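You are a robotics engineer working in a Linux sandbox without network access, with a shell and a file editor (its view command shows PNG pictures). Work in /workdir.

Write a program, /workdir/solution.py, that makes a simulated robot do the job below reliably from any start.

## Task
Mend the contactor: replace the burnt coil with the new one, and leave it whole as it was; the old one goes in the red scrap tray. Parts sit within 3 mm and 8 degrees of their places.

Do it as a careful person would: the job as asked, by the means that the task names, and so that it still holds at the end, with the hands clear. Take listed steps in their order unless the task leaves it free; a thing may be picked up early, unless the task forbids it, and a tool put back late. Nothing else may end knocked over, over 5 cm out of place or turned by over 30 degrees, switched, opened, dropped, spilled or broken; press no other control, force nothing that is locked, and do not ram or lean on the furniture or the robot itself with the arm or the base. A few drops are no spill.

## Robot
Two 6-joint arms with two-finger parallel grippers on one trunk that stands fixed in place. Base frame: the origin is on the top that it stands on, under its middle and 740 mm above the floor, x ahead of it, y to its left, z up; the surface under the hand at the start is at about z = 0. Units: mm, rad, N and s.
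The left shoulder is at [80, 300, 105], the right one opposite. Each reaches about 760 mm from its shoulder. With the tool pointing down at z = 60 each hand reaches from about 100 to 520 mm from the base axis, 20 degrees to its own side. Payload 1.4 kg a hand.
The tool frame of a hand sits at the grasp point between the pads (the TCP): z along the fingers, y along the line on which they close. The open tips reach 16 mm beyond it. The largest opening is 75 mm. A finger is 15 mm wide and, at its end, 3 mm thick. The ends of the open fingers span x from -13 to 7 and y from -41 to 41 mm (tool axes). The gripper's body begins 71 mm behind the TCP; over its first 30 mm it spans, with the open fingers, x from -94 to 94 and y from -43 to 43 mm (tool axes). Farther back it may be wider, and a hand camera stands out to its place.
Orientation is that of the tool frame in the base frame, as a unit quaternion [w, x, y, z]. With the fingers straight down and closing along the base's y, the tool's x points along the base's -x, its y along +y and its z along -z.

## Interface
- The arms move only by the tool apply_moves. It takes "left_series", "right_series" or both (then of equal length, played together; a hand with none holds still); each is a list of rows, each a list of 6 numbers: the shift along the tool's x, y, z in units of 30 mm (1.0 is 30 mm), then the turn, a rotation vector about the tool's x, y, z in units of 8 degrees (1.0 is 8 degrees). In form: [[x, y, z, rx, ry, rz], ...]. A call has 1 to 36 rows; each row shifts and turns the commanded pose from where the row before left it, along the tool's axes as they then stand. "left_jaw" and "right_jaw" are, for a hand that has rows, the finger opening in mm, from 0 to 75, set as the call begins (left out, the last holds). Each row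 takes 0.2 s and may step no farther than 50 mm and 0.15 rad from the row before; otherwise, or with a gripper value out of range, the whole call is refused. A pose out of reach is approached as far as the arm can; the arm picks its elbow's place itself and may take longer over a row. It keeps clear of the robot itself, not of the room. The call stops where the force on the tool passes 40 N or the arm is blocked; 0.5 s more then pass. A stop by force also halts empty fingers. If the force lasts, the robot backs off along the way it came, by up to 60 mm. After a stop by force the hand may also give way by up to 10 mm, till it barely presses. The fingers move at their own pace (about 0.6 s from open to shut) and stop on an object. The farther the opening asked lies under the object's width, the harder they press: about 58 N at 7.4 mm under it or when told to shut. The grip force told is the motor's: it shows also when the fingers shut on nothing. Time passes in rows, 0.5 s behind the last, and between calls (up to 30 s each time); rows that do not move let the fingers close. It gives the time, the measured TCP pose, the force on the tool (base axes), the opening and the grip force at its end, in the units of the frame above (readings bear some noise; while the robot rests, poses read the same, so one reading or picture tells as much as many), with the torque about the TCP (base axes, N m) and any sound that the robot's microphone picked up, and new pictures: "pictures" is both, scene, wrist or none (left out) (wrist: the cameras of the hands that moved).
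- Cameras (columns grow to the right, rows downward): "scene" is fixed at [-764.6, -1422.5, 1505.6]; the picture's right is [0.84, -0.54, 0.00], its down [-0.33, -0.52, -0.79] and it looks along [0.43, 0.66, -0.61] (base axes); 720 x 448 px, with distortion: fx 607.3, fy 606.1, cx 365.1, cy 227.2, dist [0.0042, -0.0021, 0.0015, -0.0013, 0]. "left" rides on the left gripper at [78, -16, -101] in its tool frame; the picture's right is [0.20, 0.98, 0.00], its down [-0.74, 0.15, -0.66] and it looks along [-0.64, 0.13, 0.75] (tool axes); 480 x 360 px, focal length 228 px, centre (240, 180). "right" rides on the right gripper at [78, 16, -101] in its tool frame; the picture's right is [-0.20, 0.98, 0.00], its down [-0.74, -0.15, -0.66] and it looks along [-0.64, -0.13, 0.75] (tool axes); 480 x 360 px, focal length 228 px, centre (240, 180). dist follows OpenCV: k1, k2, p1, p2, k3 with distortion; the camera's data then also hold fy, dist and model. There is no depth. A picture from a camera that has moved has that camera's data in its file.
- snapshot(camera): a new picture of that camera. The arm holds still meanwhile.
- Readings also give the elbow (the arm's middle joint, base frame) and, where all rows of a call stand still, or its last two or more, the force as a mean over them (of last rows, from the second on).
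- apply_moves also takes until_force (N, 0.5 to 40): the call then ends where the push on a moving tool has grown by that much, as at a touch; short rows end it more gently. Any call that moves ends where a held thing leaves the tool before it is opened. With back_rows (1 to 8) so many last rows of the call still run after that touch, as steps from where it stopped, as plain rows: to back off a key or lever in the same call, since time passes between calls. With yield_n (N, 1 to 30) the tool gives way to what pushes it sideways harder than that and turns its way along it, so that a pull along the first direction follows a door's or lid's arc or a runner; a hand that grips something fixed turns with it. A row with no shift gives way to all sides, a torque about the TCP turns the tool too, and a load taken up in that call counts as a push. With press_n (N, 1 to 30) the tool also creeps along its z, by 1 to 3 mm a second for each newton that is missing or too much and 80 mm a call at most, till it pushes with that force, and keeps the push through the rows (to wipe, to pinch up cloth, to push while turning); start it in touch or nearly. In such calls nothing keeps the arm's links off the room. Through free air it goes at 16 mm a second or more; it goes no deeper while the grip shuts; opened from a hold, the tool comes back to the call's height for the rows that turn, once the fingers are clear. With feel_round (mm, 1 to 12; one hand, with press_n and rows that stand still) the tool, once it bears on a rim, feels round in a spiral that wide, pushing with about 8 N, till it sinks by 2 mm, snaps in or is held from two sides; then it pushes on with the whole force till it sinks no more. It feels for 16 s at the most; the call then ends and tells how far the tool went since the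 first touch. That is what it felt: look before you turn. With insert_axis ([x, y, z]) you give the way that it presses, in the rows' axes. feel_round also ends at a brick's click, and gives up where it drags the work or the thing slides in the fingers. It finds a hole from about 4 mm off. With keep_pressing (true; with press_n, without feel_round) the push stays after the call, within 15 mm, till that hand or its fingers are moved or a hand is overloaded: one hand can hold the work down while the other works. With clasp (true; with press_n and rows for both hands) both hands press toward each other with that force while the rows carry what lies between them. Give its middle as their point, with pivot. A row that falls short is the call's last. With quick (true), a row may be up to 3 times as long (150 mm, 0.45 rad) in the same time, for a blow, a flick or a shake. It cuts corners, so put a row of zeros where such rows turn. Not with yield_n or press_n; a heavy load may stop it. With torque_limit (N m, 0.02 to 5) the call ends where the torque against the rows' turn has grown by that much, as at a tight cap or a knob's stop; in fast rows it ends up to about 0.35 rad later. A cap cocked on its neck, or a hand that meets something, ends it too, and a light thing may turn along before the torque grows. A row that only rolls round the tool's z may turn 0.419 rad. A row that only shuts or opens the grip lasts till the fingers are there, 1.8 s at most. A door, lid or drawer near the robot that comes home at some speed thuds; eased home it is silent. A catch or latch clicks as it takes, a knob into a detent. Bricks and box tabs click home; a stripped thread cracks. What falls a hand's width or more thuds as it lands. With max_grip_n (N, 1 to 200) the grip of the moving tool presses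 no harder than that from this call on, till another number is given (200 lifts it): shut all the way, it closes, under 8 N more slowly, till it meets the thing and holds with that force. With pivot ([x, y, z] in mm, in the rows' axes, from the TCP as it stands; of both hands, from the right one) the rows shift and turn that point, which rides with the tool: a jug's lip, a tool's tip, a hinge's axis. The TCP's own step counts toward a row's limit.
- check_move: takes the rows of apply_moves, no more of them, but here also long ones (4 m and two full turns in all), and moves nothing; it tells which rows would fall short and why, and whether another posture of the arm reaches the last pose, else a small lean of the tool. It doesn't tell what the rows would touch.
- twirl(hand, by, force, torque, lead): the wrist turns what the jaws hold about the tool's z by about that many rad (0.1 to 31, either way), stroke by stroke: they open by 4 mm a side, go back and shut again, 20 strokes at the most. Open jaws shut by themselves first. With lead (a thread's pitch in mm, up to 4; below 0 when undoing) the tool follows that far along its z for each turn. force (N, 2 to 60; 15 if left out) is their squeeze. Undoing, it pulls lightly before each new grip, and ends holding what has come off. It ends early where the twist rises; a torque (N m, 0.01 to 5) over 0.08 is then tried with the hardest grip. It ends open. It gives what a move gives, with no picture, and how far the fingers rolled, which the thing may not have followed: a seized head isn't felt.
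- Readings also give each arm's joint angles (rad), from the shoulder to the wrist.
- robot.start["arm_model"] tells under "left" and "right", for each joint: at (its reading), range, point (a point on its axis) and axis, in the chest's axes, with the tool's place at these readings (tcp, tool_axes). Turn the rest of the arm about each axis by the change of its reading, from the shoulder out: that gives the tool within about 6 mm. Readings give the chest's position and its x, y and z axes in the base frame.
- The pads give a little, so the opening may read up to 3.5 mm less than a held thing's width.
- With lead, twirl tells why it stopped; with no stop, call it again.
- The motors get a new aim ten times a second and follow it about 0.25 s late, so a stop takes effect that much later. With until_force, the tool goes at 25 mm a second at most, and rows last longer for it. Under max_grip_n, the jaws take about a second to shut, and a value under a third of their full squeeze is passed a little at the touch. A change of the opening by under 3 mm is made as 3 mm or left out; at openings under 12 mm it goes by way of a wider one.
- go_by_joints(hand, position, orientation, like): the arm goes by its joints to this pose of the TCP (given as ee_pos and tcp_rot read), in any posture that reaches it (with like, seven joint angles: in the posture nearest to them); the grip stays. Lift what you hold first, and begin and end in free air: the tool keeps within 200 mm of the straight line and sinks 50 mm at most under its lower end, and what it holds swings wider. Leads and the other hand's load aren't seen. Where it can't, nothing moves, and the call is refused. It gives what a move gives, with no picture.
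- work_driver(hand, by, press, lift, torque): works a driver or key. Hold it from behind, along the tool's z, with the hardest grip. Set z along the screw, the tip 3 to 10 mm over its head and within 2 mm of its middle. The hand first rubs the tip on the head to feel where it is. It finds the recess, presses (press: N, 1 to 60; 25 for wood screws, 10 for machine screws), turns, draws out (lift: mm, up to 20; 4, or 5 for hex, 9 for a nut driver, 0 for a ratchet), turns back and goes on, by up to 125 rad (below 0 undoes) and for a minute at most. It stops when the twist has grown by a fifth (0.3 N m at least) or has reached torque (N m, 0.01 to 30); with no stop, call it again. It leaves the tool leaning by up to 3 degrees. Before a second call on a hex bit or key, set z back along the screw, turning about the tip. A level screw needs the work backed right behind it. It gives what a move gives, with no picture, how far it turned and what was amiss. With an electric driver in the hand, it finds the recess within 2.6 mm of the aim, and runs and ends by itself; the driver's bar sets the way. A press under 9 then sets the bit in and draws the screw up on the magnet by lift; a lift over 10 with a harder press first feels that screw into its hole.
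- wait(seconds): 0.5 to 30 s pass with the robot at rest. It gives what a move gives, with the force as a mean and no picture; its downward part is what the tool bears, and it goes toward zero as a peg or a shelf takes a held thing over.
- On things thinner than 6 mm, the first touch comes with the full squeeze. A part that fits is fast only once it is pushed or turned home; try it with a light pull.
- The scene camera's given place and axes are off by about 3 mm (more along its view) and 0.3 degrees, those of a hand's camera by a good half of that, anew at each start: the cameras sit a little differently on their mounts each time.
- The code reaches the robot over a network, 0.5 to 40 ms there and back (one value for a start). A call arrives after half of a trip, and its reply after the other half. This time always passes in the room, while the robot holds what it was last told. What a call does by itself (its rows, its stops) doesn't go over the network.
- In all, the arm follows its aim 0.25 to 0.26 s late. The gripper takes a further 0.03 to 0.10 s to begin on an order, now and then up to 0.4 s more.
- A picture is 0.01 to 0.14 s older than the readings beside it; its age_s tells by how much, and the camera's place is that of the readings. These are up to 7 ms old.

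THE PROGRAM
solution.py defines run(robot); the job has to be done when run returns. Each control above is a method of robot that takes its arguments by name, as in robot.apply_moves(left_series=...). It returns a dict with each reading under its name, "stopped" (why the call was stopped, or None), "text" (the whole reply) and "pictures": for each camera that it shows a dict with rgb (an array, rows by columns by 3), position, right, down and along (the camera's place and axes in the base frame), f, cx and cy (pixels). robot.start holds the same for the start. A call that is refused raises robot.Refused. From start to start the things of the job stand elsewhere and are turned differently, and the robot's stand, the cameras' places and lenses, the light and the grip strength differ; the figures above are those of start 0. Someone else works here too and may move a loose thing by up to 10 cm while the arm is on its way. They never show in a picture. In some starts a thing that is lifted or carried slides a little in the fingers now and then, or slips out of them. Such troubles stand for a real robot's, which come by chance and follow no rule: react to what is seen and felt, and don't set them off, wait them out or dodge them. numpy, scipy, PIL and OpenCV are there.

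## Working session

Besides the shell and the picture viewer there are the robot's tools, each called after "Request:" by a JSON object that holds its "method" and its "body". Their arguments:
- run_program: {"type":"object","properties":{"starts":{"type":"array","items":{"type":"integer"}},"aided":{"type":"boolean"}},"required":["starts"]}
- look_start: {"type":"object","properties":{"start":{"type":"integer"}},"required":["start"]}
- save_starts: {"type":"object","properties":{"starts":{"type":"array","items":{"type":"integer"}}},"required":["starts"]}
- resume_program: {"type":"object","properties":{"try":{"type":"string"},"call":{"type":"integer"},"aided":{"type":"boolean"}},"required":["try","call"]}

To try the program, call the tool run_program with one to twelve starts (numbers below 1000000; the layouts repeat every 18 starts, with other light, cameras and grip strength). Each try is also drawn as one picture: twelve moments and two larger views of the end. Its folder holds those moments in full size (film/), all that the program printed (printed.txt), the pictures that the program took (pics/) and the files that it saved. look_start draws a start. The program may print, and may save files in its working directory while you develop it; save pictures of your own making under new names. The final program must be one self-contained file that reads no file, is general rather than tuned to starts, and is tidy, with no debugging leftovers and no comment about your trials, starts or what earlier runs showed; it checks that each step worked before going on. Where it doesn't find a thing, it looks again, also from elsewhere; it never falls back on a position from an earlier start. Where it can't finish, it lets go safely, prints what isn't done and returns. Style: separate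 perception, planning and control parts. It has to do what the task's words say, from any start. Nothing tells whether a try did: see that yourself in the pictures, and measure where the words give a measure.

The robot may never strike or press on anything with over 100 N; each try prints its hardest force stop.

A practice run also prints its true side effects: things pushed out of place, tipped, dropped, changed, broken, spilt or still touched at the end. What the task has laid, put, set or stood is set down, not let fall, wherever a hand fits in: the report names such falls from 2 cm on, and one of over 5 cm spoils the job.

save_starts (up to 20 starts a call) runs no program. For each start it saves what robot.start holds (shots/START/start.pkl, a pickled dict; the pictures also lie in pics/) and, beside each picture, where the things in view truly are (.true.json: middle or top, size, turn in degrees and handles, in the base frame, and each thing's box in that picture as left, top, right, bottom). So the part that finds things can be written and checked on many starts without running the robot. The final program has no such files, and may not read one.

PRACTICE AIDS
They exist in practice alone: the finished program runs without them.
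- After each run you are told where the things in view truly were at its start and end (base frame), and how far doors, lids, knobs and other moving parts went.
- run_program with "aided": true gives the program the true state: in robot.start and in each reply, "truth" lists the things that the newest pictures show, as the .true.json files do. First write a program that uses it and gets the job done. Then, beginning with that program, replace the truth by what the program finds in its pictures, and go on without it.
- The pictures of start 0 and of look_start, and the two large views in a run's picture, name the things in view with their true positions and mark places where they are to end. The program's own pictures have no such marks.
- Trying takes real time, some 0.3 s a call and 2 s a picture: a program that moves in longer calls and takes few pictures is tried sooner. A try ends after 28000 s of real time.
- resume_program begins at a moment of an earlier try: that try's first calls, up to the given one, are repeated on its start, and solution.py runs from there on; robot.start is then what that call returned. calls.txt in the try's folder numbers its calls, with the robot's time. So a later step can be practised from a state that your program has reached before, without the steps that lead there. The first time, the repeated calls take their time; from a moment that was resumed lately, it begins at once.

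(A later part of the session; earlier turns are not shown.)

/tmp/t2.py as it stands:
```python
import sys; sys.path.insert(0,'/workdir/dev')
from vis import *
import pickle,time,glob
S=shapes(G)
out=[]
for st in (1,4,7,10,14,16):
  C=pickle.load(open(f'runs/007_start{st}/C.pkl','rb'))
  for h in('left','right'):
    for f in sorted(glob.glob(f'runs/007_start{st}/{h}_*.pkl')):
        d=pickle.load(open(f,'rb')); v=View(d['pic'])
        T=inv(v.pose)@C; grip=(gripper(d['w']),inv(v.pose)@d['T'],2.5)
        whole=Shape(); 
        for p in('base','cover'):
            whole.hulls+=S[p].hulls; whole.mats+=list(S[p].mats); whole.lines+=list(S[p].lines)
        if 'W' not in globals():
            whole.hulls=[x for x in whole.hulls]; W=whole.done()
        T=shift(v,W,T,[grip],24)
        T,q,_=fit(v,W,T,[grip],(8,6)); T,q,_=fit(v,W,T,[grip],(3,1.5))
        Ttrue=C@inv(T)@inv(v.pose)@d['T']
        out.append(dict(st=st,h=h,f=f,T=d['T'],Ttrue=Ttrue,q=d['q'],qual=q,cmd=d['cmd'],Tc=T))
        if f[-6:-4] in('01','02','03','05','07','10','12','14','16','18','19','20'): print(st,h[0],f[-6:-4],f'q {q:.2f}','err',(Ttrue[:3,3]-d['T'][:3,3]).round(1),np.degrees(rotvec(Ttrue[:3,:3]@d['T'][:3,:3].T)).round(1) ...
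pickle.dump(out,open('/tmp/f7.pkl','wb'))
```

```bash
cd /workdir && cat src/5_job.py
```

```text
# =============================================================================
# The job
# =============================================================================

class Job:
    """Takes the contactor apart and puts it together again, checking each step.

    What comes next is always worked out from where things are, so it can go on after a trouble."""

    MOST_STEPS, MOST_TROUBLES = 70, 16

    def __init__(self, robot):
        self.robot, self.world = robot, World()
        self.hands = {side: Hand(robot, side, self.world.calibration) for side in HANDS}
        self.eyes = Eyes(robot, self.world, self.hands)
        self.planner = Planner(self.world, self.hands)
        self.handled = None     # the loose part that fingers are round, and may have pushed
        self.stuck = False      # whether the hands have stayed where a trouble stopped them
        self.unchecked = False  # whether a trouble may have shifted something in the contactor

    # ---- getting about

    def travel(self, hand, goal):
        if np.abs(goal - hand.joints).max() > .04:
            if not hand.follow(self.planner.route(hand, goal), 16 if hand.load else 28):
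                raise Trouble(f'the {hand.side} hand met something')

    def carry(self, hand, frame):
        """Bring the held part to a pose."""
        goal, room = hand.arm.solve(frame @ inv(hand.load_pose))
        if room < 0:
            raise Trouble(f'the {hand.side} arm does not reach there')
        self.travel(hand, goal)

    def park(self, but=None):
        for hand in self.hands.values():
            if hand is not but:
                self.travel(hand, self.planner.rest(hand))

    def feasible(self, hand, *tools):
        """Whether the robot can take a hand through some tool poses, its other arm parked."""
        self.park(but=hand)
        goals, room = hand.arm.solve(np.array(tools))
        try:
            legs = [self.planner.route(hand, goal, start)[4::4] if np.abs(goal - start).max() > .5
                    else [goal] for start, goal in zip([hand.joints, *goals], goals)]
        except Trouble:
            return False
        return room.min() > 0 and hand.can_follow(np.vstack(legs))

    # ---- finding things

    def survey(self):
        """Find the leaflet, the contactor, the tray and the new coil."""
        eyes, world, pictures = self.eyes, self.world, self.robot.start['pictures']
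        world.lost = {name: upright(200) for name in ('scrap tray', 'new coil')}

        def views():
            return [eyes.view(name, picture) for name, picture in pictures.items()]

        eyes.find_leaflet(views())
        for inward in (.9, .3, 1.3):
            for hand in self.hands.values():
                self.travel(hand, self.planner.lookout(hand, inward))
            pictures = {name: eyes.picture(name) for name in pictures}
            if 'leaflet' not in world.loose:
                eyes.find_leaflet(views())
            if (world.contactor_found or eyes.find_contactor(views())) and 'leaflet' in world.loose:
                break
        if not world.contactor_found:
            raise Trouble('the contactor is nowhere to be seen', 6)
        corrected = views()
        eyes.find_leaflet(corrected)
        for name in list(world.lost):
            eyes.find_standing(name, corrected, world.calibration.contactor[:3, 3], 420, least=1.5)

    def look_round(self, point, skip):
        """Views of a point: that of the scene camera, and those of a hand from two places."""
        views = []
        for hand, joints in self.planner.viewpoints(point)[skip:skip + 6]:
            if len(views) < 2 and self.feasible(hand, hand.arm.tool(joints)):
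                self.travel(hand, joints)
                views.append(self.eyes.view(hand.side))
        return [self.eyes.view('scene'), *views[::-1]]

    def hunt(self, name):
        """Look for a lost thing: round where it was last, then all over the bench."""
        last = self.world.lost[name][:3, 3]
        points = [np.array([x, y, 0]) for x, y in product((90, 330), (-380, -130, 130, 380))]
        points.sort(key=lambda point: np.linalg.norm(point - last))
        for point, skip in [(last, 0), (last, 2), *((point, 0) for point in points)]:
            views = self.look_round(point, skip)
            find = self.eyes.find_fallen if name in self.world.tumbled else self.eyes.find_standing
            if find(name, views, point, 220):
                return
        raise Trouble(f'the {name} is nowhere to be seen', 6)

    def look_at(self, hand, name, view=None):
        """See where a thing is now. Tells by how much that is off where it was taken to be."""
        before, view = self.world.pose(name), view or self.eyes.view(hand.side)
        if name in self.world.seated and not view.anchored:
            raise Trouble('the contactor does not show where it should')
        if not (self.eyes.sits if name in self.world.seated else self.eyes.find_again)(name, view):
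            self.world.lose(name, before)
            raise Trouble(f'the {name} does not show where it should')
        if name == 'cover' and self.world.seated == MENDED and not self.eyes.stem_shows(view):
            self.world.lose('contact carrier', self.world.seat('contact carrier'))
            raise Trouble('the contact carrier does not show in the cover')
        twist = twist_between(before, self.world.pose(name), before[:3, 3])
        return np.linalg.norm(twist * (60, 60, 60, 1, 1, 1))

    # ---- taking a part

    def choose(self, name, place):
        """The best plan for a part that the robot can follow, and the tool pose that it begins at."""
        frame, source = self.world.pose(name), self.world.place_of(name)
        for _ in range(12):
            plans = self.planner.transfers(name, place)
            if not plans:
                break
            _, hand, grip, target, goal = plans[0]
            there, back = (self.planner.dip(name, at, grip, where)
                           for at, where in ((frame, source), (target, goal)))
            if self.feasible(hand, *there, *back):
                return plans[0], there[0]
            self.planner.refuse(hand, back[1] if self.feasible(hand, *there) else there[1])
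        raise Trouble(f'no hand can take the {name} to the {place}')

    def approach(self, name, place):
        """Bring the best hand, open, over a part, wherever that is by then. Gives the plan."""
        for _ in range(5):
            plan, start = self.choose(name, place)
            hand, astray = plan.hand, self.world.astray(name)
            if abs(hand.opening - jaw_gap(plan.grip.width)) > 3:
                hand.set_jaw(jaw_gap(plan.grip.width))
            self.travel(hand, hand.arm.solve(start)[0])
            if self.look_at(hand, name) < (9 if astray else 20) and self.world.astray(name) == astray:
                grip = self.world.pose(name) @ plan.grip.pose
                if self.feasible(hand, grip):
                    return plan
                self.planner.refuse(hand, grip)
        raise Trouble(f'the {name} does not stay in one place')

    def take(self, name, place):
        """Pick a part up, ready for its way to a place. Gives the plan."""
        plan = self.approach(name, place)
        hand, source = plan.hand, self.world.place_of(name)

        def tool(back=0):
            return backed(self.world.pose(name) @ plan.grip.pose, back)

        clear = open_height(name, self.world.pose(name), tool())
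        hand.go(tool(min(clear, hand.pose[2, 3] - tool()[2, 3])), 3)
        self.handled = name if name in self.world.loose else None
        for back in (clear - 18, 0) if self.world.astray(name) else (0,):
            if not hand.feel_down(tool(back)):
                raise Trouble(f'the fingers met something on their way round the {name}')
            view = self.eyes.view(hand.side)
            if self.handled:
                self.eyes.refine(name, view)
            hand.go(tool(back), 1.6)
        frame, start = self.world.pose(name), tool()
        lift = self.planner.lift(name, frame, source)
        hand.grasp(name, frame, plan.grip.width)
        if name == 'cover' and source == 'contactor':
            self.unsnap(hand)
        self.handled = None
        self.world.forget(name)
        self.eyes.witnesses.pop(name, None)
        hand.rise(start, lift, 200 if source == 'bench' else 25)
        if source != 'bench':
            self.eyes.measure_held(hand, self.eyes.view(hand.side))
            hand.rise(hand.pose, self.planner.escape(hand))
        return plan

    def unsnap(self, hand):
        """Pull the cover up, harder and harder, till its catches let go."""
        height, hand.heard = hand.pose[2, 3], ''
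        for _ in range(18):
            hand.push_straight(4)
            if 'pop' in hand.heard or hand.pose[2, 3] > height + 10:
                return
            if hand.force[2] < -34:
                break
        hand.release()
        raise Trouble('the cover does not come off')

    # ---- putting a part down

    def put_down(self, hand, target, place):
        """Set the held part down on the bench or in the tray, and see that it stands there."""
        name, lift = hand.load, self.planner.lift(hand.load, target, place)
        self.carry(hand, raised(target, lift))
        view = self.eyes.view(hand.side)
        seen = self.eyes.measure_held(hand, view)
        if place == 'bench':
            self.check_spot(view, name, target)
        else:
            target = self.check_tray(hand, view) @ target
        tool = target @ inv(hand.load_pose)
        hand.go(raised(tool, min(lift, max(20, hand.pose[2, 3] - tool[2, 3]))), 4)
        if not hand.set_down(raised(tool, 3)) or hand.pose[2, 3] > tool[2, 3] + (10 if seen else 28):
            self.world.shunned.append(target[:3, 3])
            raise Trouble(f'the {name} did not come to rest on the {place}')
        self.world.put(name, settled(name, hand.release(), SHAPES[name].levels(target)[0]))
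        self.handled = name
        hand.rise(hand.pose, max(lift, open_height(name, target, hand.pose)))
        self.look_at(hand, name)
        self.handled = None

    def check_spot(self, view, name, target):
        """See that nothing has been moved to where a part is to be set down."""
        if len(self.world.shunned) < 4 and not self.eyes.bare(view, name, target):
            self.world.shunned.append(target[:3, 3])
            views = [view, self.eyes.view('scene')]
            for other, frame in list(self.world.loose.items()):
                if other != 'leaflet' and not self.world.astray(other):
                    self.eyes.find_standing(other, views, frame[:3, 3], 130, least=3.9)
            raise Trouble(f'the place for the {name} is not free')

    def check_tray(self, hand, view):
        """See that the tray is about where it was. Gives the shift to where it shows now."""
        before = self.world.pose('scrap tray')
        self.look_at(hand, 'scrap tray', view)
        now = self.world.pose('scrap tray')
        if np.linalg.norm((now - before)[:2, 3]) > 25 or abs(now[:3, 0] @ before[:3, 0]) < .96:
            raise Trouble('the scrap tray has been moved')
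        return upright(*(now - before)[:3, 3])

    def line_up(self, hand, aim, height, tolerance):
        """Bring the held part over a pose in its seat's frame, by what the camera shows of both."""
        for _ in range(7):
            view = self.eyes.view(hand.side)
            if not self.eyes.measure_held(hand, view):
                raise Trouble(f'the {hand.load} does not show in the fingers')
            if not view.anchored and tolerance < 2:
                raise Trouble(f'the seat of the {hand.load} does not show')
            level = np.clip(self.offset(hand)[2], height - 1.5, height + 3)
            goal = raised(self.world.seat(hand.load) @ aim, level) @ inv(hand.load_pose)
            if hand.miss(goal) < tolerance:
                return
            if hand.miss(goal) < 4:
                hand.nudge(goal)
            else:
                hand.go(goal, 3)
            tolerance *= 1.1

    def offset(self, hand):
        """Where the held part is in its seat's frame."""
        return (inv(self.world.seat(hand.load)) @ hand.held_pose)[:3, 3]

    def sink(self, hand, aim, height):
        """Lower the held part to a height over its seat, or into it. Tells whether it got there."""
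        tool = raised(self.world.seat(hand.load) @ aim, max(height, 2)) @ inv(hand.load_pose)
        if not height:
            hand.set_down(tool)
        elif hand.feel_down(tool):
            return True
        self.eyes.measure_held(hand, self.eyes.view(hand.side))
        if self.offset(hand)[2] > height + 3.8:
            return False
        return bool(height) or hand.load != 'cover' or self.snap(hand)

    def peek(self, hand, height):
        """Look at the contactor from beside it, before the held part comes to hide it."""
        near = np.copysign(80, self.offset(hand)[1])
        for side in (near, -near):
            frame = self.world.seat(hand.load) @ upright(0, side, height)
            if self.feasible(hand, frame @ inv(hand.load_pose)):
                self.carry(hand, frame)
                self.eyes.measure_held(hand, self.eyes.view(hand.side))
                return

    def fit_in(self, hand, target):
        """Seat the held part in the contactor, and see that it sits there.

        Where it hangs on a rim, it is lifted and tried again a little to one side."""
        name, gates, misses = hand.load, PARTS[hand.load].gates, []
        turn = upright(yaw=np.pi * ((inv(self.world.seat(name)) @ target)[0, 0] < 0))
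        if name == 'cover':
            self.peek(hand, gates[0] + 3)
        self.carry(hand, raised(self.world.seat(name) @ turn, gates[0] + 3))
        hand.heard = ''
        for gate, below in zip(gates, (*gates[1:], 0)):
            while True:
                aim = upright(*likeliest_seat(misses)) @ turn
                self.line_up(hand, aim, gate, 2.5 if gate == gates[0] else .9)
                if self.sink(hand, aim, below):
                    break
                misses.append(self.offset(hand))
                if len(misses) == 14:
                    raise Trouble(f'the {name} does not go into its seat')
                hand.relax()
                hand.go(raised(hand.pose, max(3, gate + 1 - misses[-1][2])), 2.5, 8)
        frame = hand.release()
        self.world.seated += (name,)
        self.world.tumbled.discard(name)
        hand.rise(hand.pose, open_height(name, frame, hand.pose))
        self.look_at(hand, name)

    def snap(self, hand):
        """Press the cover down, harder and harder. Tells whether its catches took."""
        for _ in range(18):
            taken = 'snap' in hand.heard or 'click' in hand.heard
            hand.push_straight(-4)
            if taken or np.linalg.norm(hand.force) > 31:
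                break
        return 'snap' in hand.heard or 'click' in hand.heard

    def bring(self, name, place):
        plan = self.take(name, place)
        if plan.place == 'contactor':
            self.fit_in(plan.hand, plan.target)
        else:
            self.put_down(plan.hand, plan.target, plan.place)

    # ---- after a trouble

    def back_off(self, hand):
        """Take stock of what a hand holds, and draw it up out of whatever it is in."""
        if hand.slipped:
            self.world.lose(hand.load, hand.held_pose)
            hand.load = None
        hand.relax()
        if hand.load:
            self.world.forget(hand.load)
            hand.rise(hand.pose, self.planner.escape(hand), 25)
        else:
            if hand.squeeze > 5:
                hand.set_jaw(jaw_gap(hand.opening))
            hand.rise(hand.pose, 160 - hand.pose[2, 3])

    def unload(self, hand):
        """Put down what a hand holds, to take it afresh from there."""
        self.eyes.measure_held(hand, self.eyes.view(hand.side))
        for plan in self.planner.unloadings(hand):
            tool = plan.target @ plan.grip.pose
            lift = self.planner.lift(hand.load, plan.target, plan.place)
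            if self.feasible(hand, raised(tool, lift), tool):
                return self.put_down(hand, plan.target, plan.place)
        raise Trouble(f'there is no place for the {hand.load}')

    def recover(self):
        if self.handled in self.world.loose:
            self.world.lose(self.handled, self.world.loose[self.handled])
        self.handled = None
        for hand in self.hands.values():
            self.back_off(hand)
        self.stuck = False

    # ---- the whole

    def steps_left(self):
        """The parts that still have to be brought somewhere, in order, each with its place."""
        seated = self.world.seated
        right = sum(seated[:count] == MENDED[:count] for count in range(1, len(MENDED) + 1))
        steps = [(name, 'bench') for name in seated[right:][::-1] if name != 'burnt coil']
        if not self.world.in_tray('burnt coil'):
            steps.append(('burnt coil', 'scrap tray'))
        return steps + [(name, 'contactor') for name in MENDED[right:]]

    def advance(self):
        """Do what comes next. Tells whether anything was left to do."""
        world = self.world
        laden = [hand for hand in self.hands.values() if hand.load]
        strays = [name for name in world.loose if world.astray(name)
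                  and not (name == 'burnt coil' and world.in_tray(name))]
        if self.stuck:
            self.recover()
        elif not world.contactor_found:
            self.survey()
        elif laden:
            self.unload(laden[0])
        elif world.lost:
            self.hunt(next(iter(world.lost)))
        elif strays:
            top = max(strays, key=lambda name: SHAPES[name].levels(world.pose(name))[0])
            self.bring(top, 'scrap tray' if top == 'burnt coil' else 'bench')
        elif self.unchecked and 'new coil' in world.seated:
            self.approach(world.seated[-1], 'bench')
            self.unchecked = False
        elif self.steps_left():
            self.unchecked = False
            self.bring(*self.steps_left()[0])
        else:
            self.park()
            return False
        return True

    def work(self):
        """Do the job. Tells whether it is done."""
        troubles = 0
        for _ in range(self.MOST_STEPS):
            try:
                if not self.advance():
                    return True
            except Trouble as trouble:
                print(f'Trouble: {trouble}.')
                troubles += trouble.weight
                self.stuck = self.unchecked = True
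                self.planner.whim = min(troubles - 1, 4)
                if troubles >= self.MOST_TROUBLES:
                    break
        return False

    def let_go(self):
        """Leave off: set down what is held, at worst right where it is, and take the hands away."""
        with suppress(Trouble):
            self.recover()
        for hand in self.hands.values():
            with suppress(Trouble):
                if hand.load:
                    self.unload(hand)
            with suppress(Trouble):
                if hand.load:
                    hand.set_down(raised(hand.pose, -SHAPES[hand.load].levels(hand.held_pose)[0]))
                    hand.release()
            with suppress(Trouble):
                self.back_off(hand)
                self.travel(hand, self.planner.rest(hand))


def run(robot):
    job = Job(robot)
    if job.work():
        print('Done: the new coil is in, the contactor is whole, the burnt coil is in the scrap tray.')
    else:
        job.let_go()
        print('Not done:', '; '.join(f'{name} to the {place}' for name, place in job.steps_left()))
```

```bash
cd /workdir && cat dev/t3.py; cat dev/vw.py; cat dev/t2.py; cat dev/lg; cat dev/ar; ls; ls runs 2>/dev/null | tail -30
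```

```text
import pickle,glob,sys,numpy as np,cv2,types
import core as c, vw, show
from core import *
np.set_printoptions(precision=2,suppress=True,linewidth=200)
ims=[]; M=list(MATERIALS)
for g in ['117_right','123_right','126_right','127_scene','130_right']:
    g=f'/workdir/runs/025_start5/vw/{g}.pkl'
    v,w,h,t=vw.load(g); Ct=pickle.load(open(g,'rb'))['C']
    sh=SHAPES['burnt coil']
    T=w.calibration.contactor@inv(Ct)@upright(*t['burnt coil']['centre'][:2],3,np.pi/2)
    m=track(v,sh,T,scatter(.01,6),[]); T=m.pose
    ground=[b._replace(slack=0) for b in w.bodies('burnt coil','leaflet')]
    cm=ColourMatcher(v,sh,[],ground); cm0=ColourMatcher(v,sh,[],[])
    px=v.project(apply(T,lattice((-17,-21,30),(17,21,30),3)))[0].round().astype(int)
    print(g[-13:],f'q {m.quality:.2f}',cm.rate(T[None]),cm0.rate(T[None]),'light',v.lighting(),'top',np.median(tone(v.image[px[:,1],px[:,0]])-v.lighting(),0),{k:round(float(v.odds[M.index(k),px[:,1],px[:,0]].mean()),2) for k in('burnt','tray','hole','brass')})
print(TONES[M.index('burnt')])
"""load saved views"""
import sys,pickle,glob,types; sys.path.insert(0,'/workdir/dev')
import numpy as np, cv2, core as c
NAMES={'cover':'contactor cover','armature':'steel armature','scrap tray':'red scrap tray','leaflet':'contactor leaflet'}
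def load(f):
    d=pickle.load(open(f,'rb')); pic=dict(d['pic']); pic['rgb']=cv2.imdecode(pic.pop('png'),1)
    bl=[]
    for planes,mats,T,slack,names in d['blockers']:
        sh=c.SHAPES[names[0]] if names else types.SimpleNamespace(planes=planes,materials=mats)
        bl.append(c.Body(sh,T,slack))
    v=c.View(pic,d['camera'],bl,d['doubt']); v.anchored=d['anchored']; v.side=f.split('_')[-1][:-4]
    w=d['world']
    for k,val in vars(c.World()).items():
        if not hasattr(w,k): setattr(w,k,val)
    return v,w,d['hands'],d['truth']
def hand(hs,side):
    T,op,load,lp=hs[side]; return types.SimpleNamespace(pose=T,opening=op,load=load,load_pose=lp,side=side)
import pickle,glob,sys,numpy as np,cv2,types
import core as c, vw
from core import *
np.set_printoptions(precision=1,suppress=True)
for f in sorted(glob.glob('/workdir/runs/02[34]*/ov/*loc_scrap_tray_25*')):
    run=f.split('/ov')[0]; g=glob.glob(f"{run}/vw/{f.split('/')[-1][:3]}_*")[0]
    v,w,h,t=vw.load(g); Ct=pickle.load(open(g,'rb'))['C']
    if 'red scrap tray' not in t or Ct is None: continue
    T=w.calibration.contactor@inv(Ct)@upright(*t['red scrap tray']['centre'][:2],0,heading(Ct))
    e=Eyes(None,w,{}); ok=e.find_again('scrap tray',v); R=inv(T)@w.loose['scrap tray']
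    m=fit(v,SHAPES['scrap tray'],w.loose['scrap tray'],scatter(.001,.1),w.bodies('scrap tray'))
    print(g[14:],ok,R[:3,3],round(np.degrees(heading(R))),f'q {m.quality:.2f} n {m.support:.0f}')
#!/bin/sh
# lg run from to : log lines between two call numbers
d=$(ls -d /workdir/runs/$1* | head -1)
awk -v a=$2 -v b=$3 '/^\[/{n=substr($0,2,index($0," t")-2)+0} n>=a&&n<=b' $d/log.txt | grep -v -E "snapshot|^ *(File|~|\^|try:|self\.|return)|> (go|nudge|travel|park|look_at)" | sed -E 's/ +/ /g; s/ t ?[0-9.]+\]/]/; s/ C=.*//; s/anchored=/a=/; s/ \{.until_force.: ([0-9]+)\}/ uf\1/' | cut -c1-${4:-200}
#!/bin/sh
# ar run [k] [before] [after] [width]: the log round the k-th trouble
d=$(ls -d /workdir/runs/$1* | head -1)
n=$(grep TROUBLE $d/log.txt | sed -n ${2:-1}p | sed -E 's/^\[ *([0-9]+).*/\1/')
/workdir/dev/lg $1 $((n-${3:-3})) $((n+${4:-14})) ${5:-190} | grep -v -E "> (rise|feel_down|set_down|feasible|carry|release|grasp|take|bring|back_off|approach)| view |50 None"
dev
pics
runs
shots
solution.py
src
start0
023_start3
023_start4
023_start5
023_start6
023_start7
023_start8
024_start1
024_start11
024_start12
024_start13
024_start14
024_start16
024_start2
024_start3
024_start4
024_start7
024_start8
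024_start9
025_start0
025_start10
025_start15
025_start17
025_start2
025_start20
025_start25
025_start29
025_start32
025_start5
025_start53
025_start6
```

```bash
cd /workdir && cat dev/shim.py dev/hooks.py; cat dev/ov.py dev/raw.py dev/crop.py; df -h /workdir | tail -1
```

```text
"""development wrapper: logs calls, estimates against the truth, and overlays"""
import sys,time,pickle,traceback,os,functools
sys.path.insert(0,'/workdir/dev')
import numpy as np, cv2
import core as c, show
np.set_printoptions(precision=2,suppress=True,linewidth=200)
NAMES={'cover':'contactor cover','armature':'steel armature','scrap tray':'red scrap tray','leaflet':'contactor leaflet'}
class S: C=None; log=None; n=0; t=0; truth={}; pic=0; job=None; depth=0; draw=True
def log(*a):
    print(f'[{S.n:3d} t{S.t:6.1f}]','  '*S.depth,*a,file=S.log,flush=True)
def save_state():
    j=S.job
    if j is None: return
    os.makedirs('st',exist_ok=True)
    pickle.dump((j.world,{k:{a:b for a,b in vars(h).items() if a!='robot'} for k,h in j.hands.items()}),open(f'st/{S.n}.pkl','wb'))
def load_job(robot,run,n):
    S.log=open('log.txt','w'); install(); S.n=n; robot=Robot(robot)
    world,hands=pickle.load(open(f'/workdir/runs/{run}/st/{n}.pkl','rb'))
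    j=c.Job.__new__(c.Job); j.robot,j.world,j.hands=robot,world,{}
    for k,d in hands.items():
        h=c.Hand.__new__(c.Hand); h.gripped_at=d['load_pose']; vars(h).update(d); h.robot=robot; j.hands[k]=h
    j.eyes=c.Eyes(robot,world,j.hands); j.planner=c.Planner(world,j.hands); S.job=j
    j.handled,j.stuck,j.unchecked=None,False,False
    for k,val in vars(c.World()).items():
        if not hasattr(world,k): setattr(world,k,val)
    return j
class Robot:
    def __init__(s,r):
        s.r=r; s.start=r.start; s.Refused=r.Refused; s.note(r.start)
    def note(s,rep):
        if 'time' in rep: S.t=rep['time']
        for t in rep.get('truth') or []:
            if 'centre' in t: S.truth[t['name']]=(S.n,t)
            if 'centre' in t and S.C is None and t['name']=='contactor cover' and abs(t['centre'][2]-70)<1: S.C=c.upright(*t['centre'][:2],0,np.radians(t['yaw']+90))
    def __getattr__(s,name):
        f=getattr(s.r,name)
        def g(**k):
            save_state(); S.n+=1
            try: rep=f(**k)
            except s.r.Refused as e:
                log('REFUSED',name,e); raise
            s.note(rep)
            if name=='apply_moves':
                h='left' if 'left_series' in k else 'right'; rows=np.array(k[h+'_series'])
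                opts={a:b for a,b in k.items() if 'series' not in a}
                log(f'move {h} {len(rows)}r d={rows[:,:3].sum(0)*30} {opts or ""} -> {np.array(rep[h+"_ee_pos"])} F{np.array(rep[h+"_force"])} w{rep[h+"_grip_width"]} g{rep[h+"_finger_force"]}',
                    ('HEARD '+str(rep['heard'])) if rep.get('heard') else '', ('STOP '+str(rep['stopped'])) if rep['stopped'] else '', 'REACH' if 'out of reach' in rep['text'] else '')
            elif name=='check_move':
                if 'short' in rep['text']: log('check',rep['text'][:300])
            elif name=='snapshot':
                cam=k['camera']; S.pic=S.n
                log('snapshot',cam)
            else: log(name,k,rep.get('text','')[:200])
            return rep
        return g
def err(name,T):
    t=S.truth.get(NAMES.get(name,name))
    if not t or t[0]<S.pic: return ''
    t=t[1]; true=np.array(t['centre']); yaw=t['yaw']
    if S.C is not None and S.job is not None and S.job.world.contactor_found:
        T=c.inv(S.job.world.calibration.contactor)@T; true=c.apply(c.inv(S.C),true); yaw-=np.degrees(c.heading(S.C))
    ctr=c.apply(T,c.SHAPES[name].centre)
    dy=(np.degrees(c.heading(T))-yaw-90+45)%90-45
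    return f'ERR {(ctr-true).round(1)} yaw {dy:.1f}'
def desc(T):
    return f'{T[:3,3]} yaw {np.degrees(c.heading(T)):.1f} tilt {np.degrees(np.arccos(min(1,abs(T[2,2])))):.1f}'
def overlay(tag,view,items):
    if not S.draw: return
    os.makedirs('ov',exist_ok=True)
    cv2.imwrite(f'ov/{S.n:03d}_{tag.replace(" ","_")}.jpg',show.draw(view,items,2),[cv2.IMWRITE_JPEG_QUALITY,88])
def hook(cls,name,after=None,before=False):
    f=getattr(cls,name)
    @functools.wraps(f)
    def g(self,*a,**k):
        if before:
            log('>',name,*[x for x in a if isinstance(x,(str,int,float))],*[x.side for x in a if isinstance(x,c.Hand)]); S.depth+=1
        try: r=f(self,*a,**k)
        except c.Trouble as e:
            if before and not getattr(e,'logged',0): log('TROUBLE',repr(e)); e.logged=1
            raise
        finally:
            if before: S.depth-=1
        if after: after(self,r,*a,**k)
        return r
    setattr(cls,name,g)
def install():
    exec(open('/workdir/dev/hooks.py').read(),globals())
def run(robot):
    S.log=open('log.txt','w'); install(); t0=time.process_time()
    try: c.run(Robot(robot))
    except Exception:
        tb=traceback.format_exc(); log(tb); print(tb.strip().split('\n')[-1])
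    print(f'calls {S.n} time {S.t:.0f} cpu {time.process_time()-t0:.0f}')
for _n in [n for n,v in vars(c.Job).items() if callable(v) and not n.startswith('_') and n not in('steps_left','offset','advance','work')]:
    hook(c.Job,_n,before=True)
for _n in ('go','feel_down','set_down','grasp','release','rise'):
    if hasattr(c.Hand,_n): hook(c.Hand,_n,before=True)
_track=c.track
def track(view,shape,guess,doubt,others=(),*a,**k):
    m=_track(view,shape,guess,doubt,others,*a,**k); S.last=(view,shape,guess,m,others); return m
c.track=track
_upd=c.Calibration.update
def upd(self,J,tw,match):
    noise=c.inv(match.information+c.inv(c.scatter(1,300)))*1.3/match.quality**3+c.scatter(.0008,.12)
    mah=tw@np.linalg.solve(J@self.covariance@J.T+noise,tw)
    r=_upd(self,J,tw,match); S.upd=(tw,f'{r} mah {mah:.0f}/{300*match.quality**3+match.support/20:.0f} q0={match.quality:.2f}'); return r
c.Calibration.update=upd
def a_view(self,view,name,picture=None):
    w=self.world
    if w.contactor_found:
        b=w.contactor(); m=c.fit(view,b.shape,b.pose,c.scatter(.001,.1),w.bodies('contactor'),(1.5,))
        tw,ok=getattr(S,'upd',None) or (np.zeros(6),None); S.upd=None
        log(f'view {name} anchored={view.anchored} q={m.quality:.2f} n={m.support:.0f} innov {np.degrees(tw[:3])} {tw[3:]} {ok} C={desc(b.pose)}')
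        overlay('view_'+name,view,[(b.shape,b.pose,w.bodies('contactor'))])
hook(c.Eyes,'view',a_view)
_locate=c.Search.locate
def locate(self,seeds,hints=(),known=None):
    t0=time.process_time(); s=_locate(self,seeds,hints,known); shape=self.shape
    name=([n for n,v in c.SHAPES.items() if v is shape]+['contactor'])[0]
    r=np.ptp(seeds[:,0,3])/2; kind='fallen' if self.terrain else 'standing'
    log(f'locate {name} {kind} r{r:.0f} merit {s.merit:.1f} score {s.score:.2f} q {s.match.quality:.2f} n {s.match.support:.0f} {desc(s.match.pose)} up {s.match.pose[2,:3]}',err(name,s.match.pose) if name in c.SHAPES else '',f'{time.process_time()-t0:.1f}s')
    if s.merit>0: overlay(f'loc_{name}_{r:.0f}',self.views[-1],[(shape,s.match.pose,self.bodies)])
    return s
c.Search.locate=locate
_held=c.Eyes.measure_held
def measure_held(self,hand,view):
    before=hand.held_pose; g0=hand.gripped_at; r=_held(self,hand,view); shape=c.SHAPES[hand.load]
    _,_,_,m,others=S.last; T=hand.held_pose; slid='SLID' if hand.gripped_at is not g0 else ''; tw=c.twist_between(before,T,c.apply(before,shape.centre))
    rel=c.inv(self.world.calibration.contactor)@T
    log(f'held {hand.load} {r}{slid} q {m.quality:.2f} n {m.support:.0f} change {np.degrees(tw[:3])} {tw[3:]} rel {rel[:3,3]} {np.degrees(c.rotvec(rel[:3,:3]))}',err(hand.load,T))
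    keep=view.blockers; view.blockers=[b for b in keep if b.shape is not shape]
    overlay('held_'+hand.load,view,[(shape,T,others)]); view.blockers=keep
    return r
c.Eyes.measure_held=measure_held
def a_seated(self,r,name,view,*a,**k):
    view,shape,guess,m,others=S.last; rel=c.inv(guess)@m.pose
    log(f'sits {name} {r} q {m.quality:.2f} n {m.support:.0f} rel {rel[:3,3]} {np.degrees(c.rotvec(rel[:3,:3]))}',err(name,m.pose))
    overlay('seated_'+name,view,[(shape,m.pose,others)])
hook(c.Eyes,'sits',a_seated)
def a_refine(self,r,name,view):
    view,shape,guess,m,others=S.last; rel=c.inv(guess)@m.pose
    log(f'refine {name} q {m.quality:.2f} n {m.support:.0f} rel {rel[:3,3]} {np.degrees(c.rotvec(rel[:3,:3]))}',err(name,m.pose))
    overlay('refine_'+name,view,[(shape,m.pose,others)])
hook(c.Eyes,'refine',a_refine)
def a_bare(self,r,view,name,frame):
    shape=c.SHAPES[name]
    points=c.apply(frame,c.lattice(shape.low-15,shape.high+15,7))*(1,1,0)
    pixels=view.project(points[view.sees(points,self.world.bodies())])[0]
    column,row=pixels.round().astype(int).T
    log(f'bare {r} {(view.odds[c.BENCH,row,column]<-1.8).sum()}/{len(pixels)} of {len(points)}')
hook(c.Eyes,'bare',a_bare)
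def _plans(label):
    def wrap(f):
        def g(self,*a):
            t0=time.process_time(); plans=f(self,*a)
            log(f'{label} {[x for x in a if isinstance(x,str)]} {len(plans)} plans {time.process_time()-t0:.1f}s')
            for p in plans[:2]:
                log(f'  plan cost {p.cost:.1f} {p.hand.side} w{p.grip.width:.0f} grip-tilt {np.degrees(np.pi-c.slant(p.grip.pose)):.0f} {p.place} target {desc(p.target)}')
            return plans
        return g
    return wrap
c.Planner.transfers=_plans('transfers')(c.Planner.transfers)
c.Planner.unloadings=_plans('unloadings')(c.Planner.unloadings)
def a_feas(self,r,*a):
    if not r: log('NOT feasible')
hook(c.Job,'feasible',a_feas)
S.moves=[]
_send=c.Hand._send
def send(self,commands,**o):
    r0,c0=self.reading.copy(),self.command.copy()
    try: return _send(self,commands,**o)
    finally:
        S.moves.append(dict(n=S.n,side=self.side,r0=r0,c0=c0,cmds=np.array(commands),c1=self.command.copy(),r1=self.reading.copy(),opt=o,load=self.load,fr=getattr(self,'friction',np.zeros((2,6))).copy()))
        pickle.dump(S.moves,open('moves.pkl','wb'))
c.Hand._send=send
def a_init(self,r,*a): S.job=self
hook(c.Job,'__init__',a_init)
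for _n in ('nudge',): hook(c.Hand,_n,before=True)
_View=c.View.__init__
def vinit(self,picture,camera,blockers,*a):
    _View(self,picture,camera,blockers,*a); self.picture=picture
c.View.__init__=vinit
def keep_view(self,view,name,picture=None):
    os.makedirs('vw',exist_ok=True)
    pic={k:v for k,v in view.picture.items() if k!='rgb'}; pic['png']=cv2.imencode('.png',np.asarray(view.picture['rgb']))[1]
    pickle.dump(dict(pic=pic,camera=view.camera,blockers=[(np.array(b.shape.planes),b.shape.materials,b.pose,b.slack,[n for n,v in c.SHAPES.items() if v is b.shape]) for b in view.blockers],doubt=view.doubt,anchored=view.anchored,world=self.world,
        truth={k:t for k,(n,t) in S.truth.items() if n>=S.pic},gripped={k:h.gripped_at for k,h in self.hands.items()},C=S.C,hands={k:(h.pose,h.opening,h.load,h.load_pose) for k,h in self.hands.items()}),open(f'vw/{S.n:03d}_{name}.pkl','wb'))
hook(c.Eyes,'view',keep_view)

# ---- drops let in on purpose, for practice (dev/drops.json: {"start key": [[part, nth carrying call, share], ...]})
import json
_inner=c.Hand._send
S.drops=None; S.count={}
def dropping(self,commands,**o):
    if S.drops is None:
        S.drops=[]
        if os.path.exists('/workdir/dev/drops.json'):
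            cfg=json.load(open('/workdir/dev/drops.json'))
            rng=np.random.default_rng([cfg['seed'],int(abs(self.robot.start['pictures']['scene']['position'][0])*1000)])
            for _ in range(cfg['count']):
                S.drops.append([str(rng.choice(list(c.PARTS),p=cfg['p'])),int(rng.integers(1,3)),rng.random()])
            log('DROPS',S.drops)
    job=S.job
    if self.load and getattr(S,'carrying',0) and len(commands)>4 and not o:
        S.count[self.load]=S.count.get(self.load,0)+1
        for d in S.drops:
            if d[0]==self.load and d[1]<=S.count[self.load]:
                S.drops.remove(d); k=max(1,int(len(commands)*d[2]))
                _inner(self,commands[:k])
                log('INJECT drop',self.load,desc(self.held_pose))
                name,self.load=self.load,None
                _inner(self,[self.command]*3,**{f'{self.side}_jaw':float(min(75,self.load_width+12))})
                w=self.load_width; self.load=name
                return _inner(self,[self.command]*3,**{f'{self.side}_jaw':float(max(0,w-10))})
    return _inner(self,commands,**o)
c.Hand._send=dropping
_carry=c.Job.carry
def carry(self,*a):
    S.carrying=1
    try: return _carry(self,*a)
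    finally: S.carrying=0
c.Job.carry=carry
import sys,glob,cv2,numpy as np
# usage: ov.py run pattern [pattern...] [-cN] [-kSCALE]
run=sys.argv[1]; cols=2; k=1; pats=[]
for a in sys.argv[2:]:
    if a.startswith('-c'): cols=int(a[2:])
    elif a.startswith('-k'): k=float(a[2:])
    else: pats.append(a)
d=glob.glob(f'/workdir/runs/{run}*')[0] if not run.startswith('/') else run
fs=[f for p in pats for f in sorted(glob.glob(f'{d}/ov/{p}*'))]
ims=[]
for f in fs:
    im=cv2.imread(f); im=cv2.resize(im,(int(960*k),int(720*k)),interpolation=cv2.INTER_AREA)
    cv2.putText(im,f.split('/')[-1][:-4],(5,18),0,.55,(255,255,255),2); ims.append(im)
while len(ims)%cols: ims.append(ims[0]*0)
cv2.imwrite('/tmp/v.png',np.vstack([np.hstack(ims[i:i+cols]) for i in range(0,len(ims),cols)]))
print(len(fs))
"""raw.py run n... : montage of saved raw views"""
import sys,glob,pickle,cv2,numpy as np
run=glob.glob('/workdir/runs/'+sys.argv[1])[0]; ims=[]
for n in sys.argv[2:]:
    for f in sorted(glob.glob(f'{run}/vw/{int(n):03d}_*.pkl')):
        d=pickle.load(open(f,'rb')); im=cv2.imdecode(d['pic']['png'],1)[:,:,::-1].copy()
        im=cv2.resize(im,(600,450),interpolation=cv2.INTER_CUBIC); cv2.putText(im,f.split('/')[-1][:-4],(5,20),0,.6,(0,0,255),2); ims.append(im)
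while len(ims)%3: ims.append(np.zeros_like(ims[0]))
cv2.imwrite('/tmp/v.png',np.vstack([np.hstack(ims[i:i+3]) for i in range(0,len(ims),3)]))
import sys,glob,cv2,numpy as np
# crop.py run x0 y0 x1 y1 scale cols patterns...
run=sys.argv[1]; x0,y0,x1,y1=map(int,sys.argv[2:6]); k=float(sys.argv[6]); cols=int(sys.argv[7])
d=glob.glob(f'/workdir/runs/{run}*')[0]
fs=[f for p in sys.argv[8:] for f in sorted(glob.glob(f'{d}/ov/{p}*'))]
ims=[]
for f in fs:
    im=cv2.resize(cv2.imread(f)[y0:y1,x0:x1],None,fx=k,fy=k,interpolation=cv2.INTER_CUBIC)
    cv2.putText(im,f.split('/')[-1][:-4],(5,18),0,.55,(255,255,255),2); ims.append(im)
while len(ims)%cols: ims.append(ims[0]*0)
cv2.imwrite('/tmp/v.png',np.vstack([np.hstack(ims[i:i+cols]) for i in range(0,len(ims),cols)]))
/dev/vda        252G  4.2G   78G   6% /
```

```bash
cd /workdir && dev/lg 025_start5/ 95 132 210 | grep -v -E "> (rise|feasible)" | head -80; python dev/ov.py 025_start5/ '10[0-9]_loc' '11[0-9]_loc' '12[0-9]_loc' -c2 -k.7
```

```text
awk: fatal: cannot open file `/workdir/runs/025_start5/calls.txt/log.txt' for reading: Not a directory
Traceback (most recent call last):
  File "/workdir/dev/ov.py", line 15, in <module>
    cv2.imwrite('/tmp/v.png',np.vstack([np.hstack(ims[i:i+cols]) for i in range(0,len(ims),cols)]))
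                             ~~~~~~~~~^^^^^^^^^^^^^^^^^^^^^^^^^^^^^^^^^^^^^^^^^^^^^^^^^^^^^^^^^^^^
ValueError: need at least one array to concatenate
```

View /tmp/v.png

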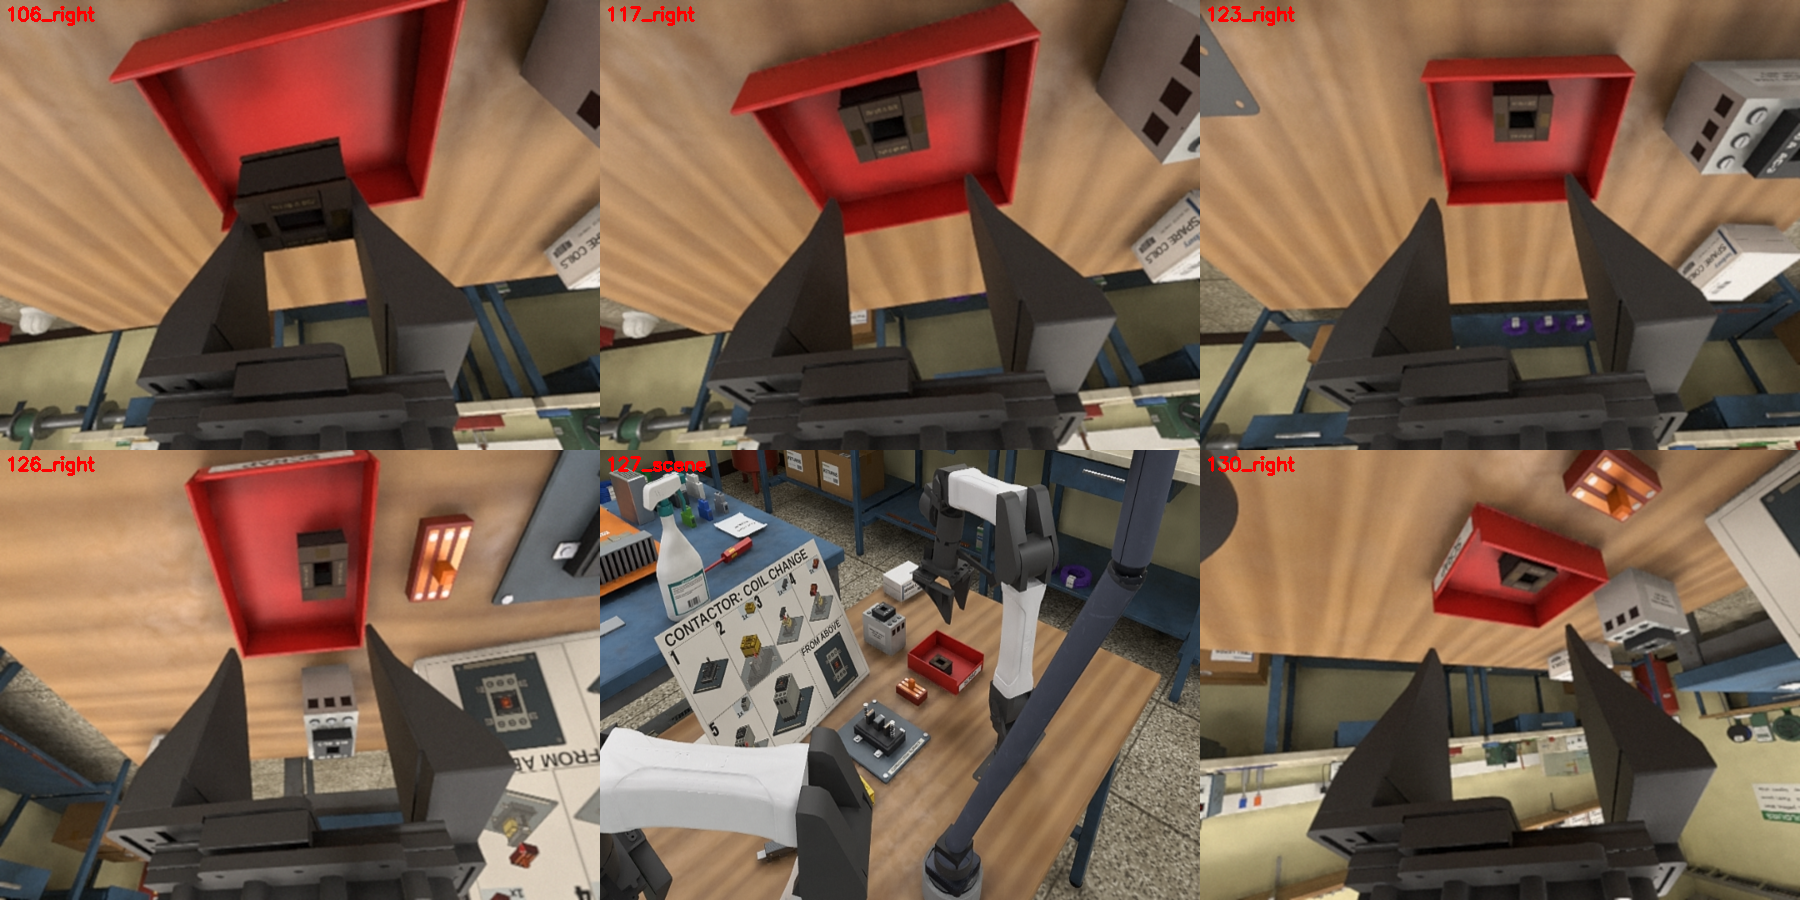

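```bash
cd /workdir && sed -i 's#d=$(ls -d /workdir/runs/$1\* | head -1)#d=/workdir/runs/$1#' dev/lg dev/ar && sed -i "s#glob.glob(f'/workdir/runs/{run}\*')\[0\]#f'/workdir/runs/{run}'#" dev/ov.py dev/crop.py && dev/lg 025_start5 100 132 210 | grep -v -E "> (rise|feasible)" | head -60; python dev/ov.py 025_start5 '10[0-9]_loc' '11[0-9]_loc' '12[0-9]_loc' -c2 -k.8
```

```text
[100] view right a=True q=0.65 n=535 innov [ 0.1 -0.31 0.15] [-0.1 0.4 -0.5] True mah 2/110 q0=0.65
[100] > grasp burnt coil 46
[101] move right 4r d=[ 0. -0. -0.] {'right_jaw': 36.0} -> [ 302. -152.2 52.8] F[-1.4 -0.2 3.8] w45.0 g50.7 
[102] move right 8r d=[-12.65 2.13 -34.64] -> [ 301.1 -153.5 78. ] F[ 0.7 0.7 -2.4] w45.0 g50.4 
[103] move right 7r d=[ -4.63 1.6 -23.56] -> [ 302.1 -153. 102.1] F[ 1.1 0.1 -1.9] w45.0 g50.5 
[104] view right a=True q=0.71 n=431 innov [ 0. -0.01 -0.02] [ 0.03 -0.16 1.1 ] True mah 1/130 q0=0.71
[104] held burnt coil True q 0.52 n 207 change [-0.14 -1.58 0.21] [ 0.23 -0.49 -0.68] rel [ 0.75 -0.44 78.42] [-0.18 -1.49 0.21] ERR [ 1.4 -0.4 -0.5] yaw 0.2
[104] > put_down scrap tray right
[104] > carry right
[105] move right 22r d=[-187.94 -182.2 63.89] -> [ 319. -414.5 86.7] F[ 0.1 0.1 -0.4] w45.0 g49.8 
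[106] view right a=False q=0.00 n=0 innov [0. 0. 0.] [0. 0. 0.] None
[106] held burnt coil True q 0.43 n 206 change [0.33 0. 0.01] [-0.4 -0.43 -0.49] rel [ 8.34 -267.39 61.77] [ 0.18 0.94 -90.07] ERR [-8.5 -2.6 -2.2] yaw -0.1
[106] > check_tray right
[106] locate scrap tray standing r25 merit 3.8 score 1.33 q 0.47 n 206 [ 322.8 -406.4 -3.44] yaw 1.1 tilt 0.3 up [-0. 0. 1.] ERR [-10.1 16.8 -3.4] yaw 0.3 1.0s
[106] locate scrap tray standing r159 merit 4.0 score 1.27 q 0.52 n 184 [ 322.69 -401.39 -3.38] yaw 1.0 tilt 0.2 up [-0. 0. 1.] ERR [-10.1 21.8 -3.4] yaw 0.3 1.0s
[107] move right 5r d=[19.76 -1.91 -9.32] -> [ 318.6 -395.1 87.5] F[ 0.8 -2.3 -0.8] w45.0 g50.2 
[107] > set_down
[107] > feel_down
[108] move right 8r d=[ 3.31 1.31 20.65] -> [ 318.4 -395.3 70.9] F[ 0.5 0.2 -0.9] w45.0 g50.3 
[109] move right 7r d=[ 3.52 0.48 15.39] -> [ 317.6 -395. 54.2] F[ 0.3 -1. -0.3] w45.0 g50.2 
[110] move right 6r d=[ 3.08 0.14 14.12] -> [ 318.1 -395.4 40.9] F[-0.6 -0.6 -0.4] w45.0 g50.4 
[111] move right 6r d=[ 1.93 1.35 13.7 ] -> [ 320.5 -395.6 27.2] F[ 0. -0.6 -0.7] w45.0 g50.0 
[112] move right 4r d=[0.81 0.04 3.92] -> [ 320.1 -395.1 26.1] F[ 0.8 -0.1 2.2] w45.0 g50.5 
[113] move right 4r d=[0.81 0.04 3.92] -> [ 320. -395.4 26. ] F[-0.2 0.4 6. ] w45.0 g49.7 
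[113] > release
[114] move right 6r d=[ -4.32 3.23 -11.77] -> [ 319.4 -395.6 26.3] F[-1.3 1.5 -1.4] w45.0 g50.5 
[115] move right 4r d=[0. 0. 0.] {'right_jaw': 64.0} -> [ 320.1 -396. 26.5] F[ 0. -0.3 -1.2] w64.0 g0.0 
[116] move right 9r d=[-15.9 1.68 -67.81] -> [ 321.6 -396.9 93.2] F[-0.5 0.4 -2.1] w64.0 g0.0 
[117] view right a=False q=0.00 n=0 innov [0. 0. 0.] [0. 0. 0.] None
[117] locate burnt coil fallen r33 merit 2.8 score 0.24 q 0.49 n 197 [ 322.47 -403.29 1.39] yaw 90.4 tilt 0.3 up [ 0. -0. 1.] ERR [-8.4 -4.1 -1.5] yaw -0.3 2.0s
[117] TROUBLE Trouble('the burnt coil does not show where it should')
[117] > recover
[117] > back_off left
[118] move left 4r d=[ 0.25 -0.06 -2.97] -> [209.1 399. 182.3] F[-0.1 1.5 -0.3] w75.0 g0.1 
[118] > back_off right
[119] move right 4r d=[ 1.65 -0.75 3.85] -> [ 321.8 -396.4 93.4] F[-0.3 0.2 -0.7] w64.0 g0.1 
[120] move right 8r d=[-14.71 0.94 -65.82] -> [ 321.5 -396.8 160.9] F[-0.9 1.1 -1.4] w64.0 g0.2 
[120] > hunt burnt coil
[120] > look_round 0
[122] move right 6r d=[ 24.07 -26.28 2.02] -> [ 298.3 -377. 155.4] F[ 1.7 -0.9 0.5] w64.0 g0.0 
[123] view right a=False q=0.00 n=0 innov [0. 0. 0.] [0. 0. 0.] None
[125] move right 18r d=[-23.49 -30.19 2.5 ] -> [ 297.4 -412.4 154.6] F[-2. 0.3 -1. ] w64.0 g0.1 
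[126] view right a=True q=0.74 n=218 innov [0.34 1.1 0.68] [-5.06 2.1 -5.13] True mah 4/142 q0=0.76
[127] view scene a=True q=0.62 n=292 innov [-0.12 0.11 -0.47] [-0.28 0.12 0.04] True mah 0/90 q0=0.63
[127] locate burnt coil fallen r231 merit 1.4 score 0.00 q 0.38 n 50 [ 471.12 -252.68 18.93] yaw 114.7 tilt 90.0 up [ 1. 0. -0.] ERR [141.6 160.4 0.9] yaw 24.1 7.2s
[127] > look_round 2
[129] move right 14r d=[ 99.1 76.15 -25. ] -> [ 215.6 -309.7 156.4] F[0.5 0.3 1.5] w64.0 g0.0 
[130] view right a=False q=0.00 n=0 innov [0. 0. 0.] [0. 0. 0.] None
[132] move right 16r d=[ -20.46 -118.22 1.83] -> [ 192.7 -423.1 156.8] F[0.4 0.2 1.5] w64.0 g0.2 
4
```

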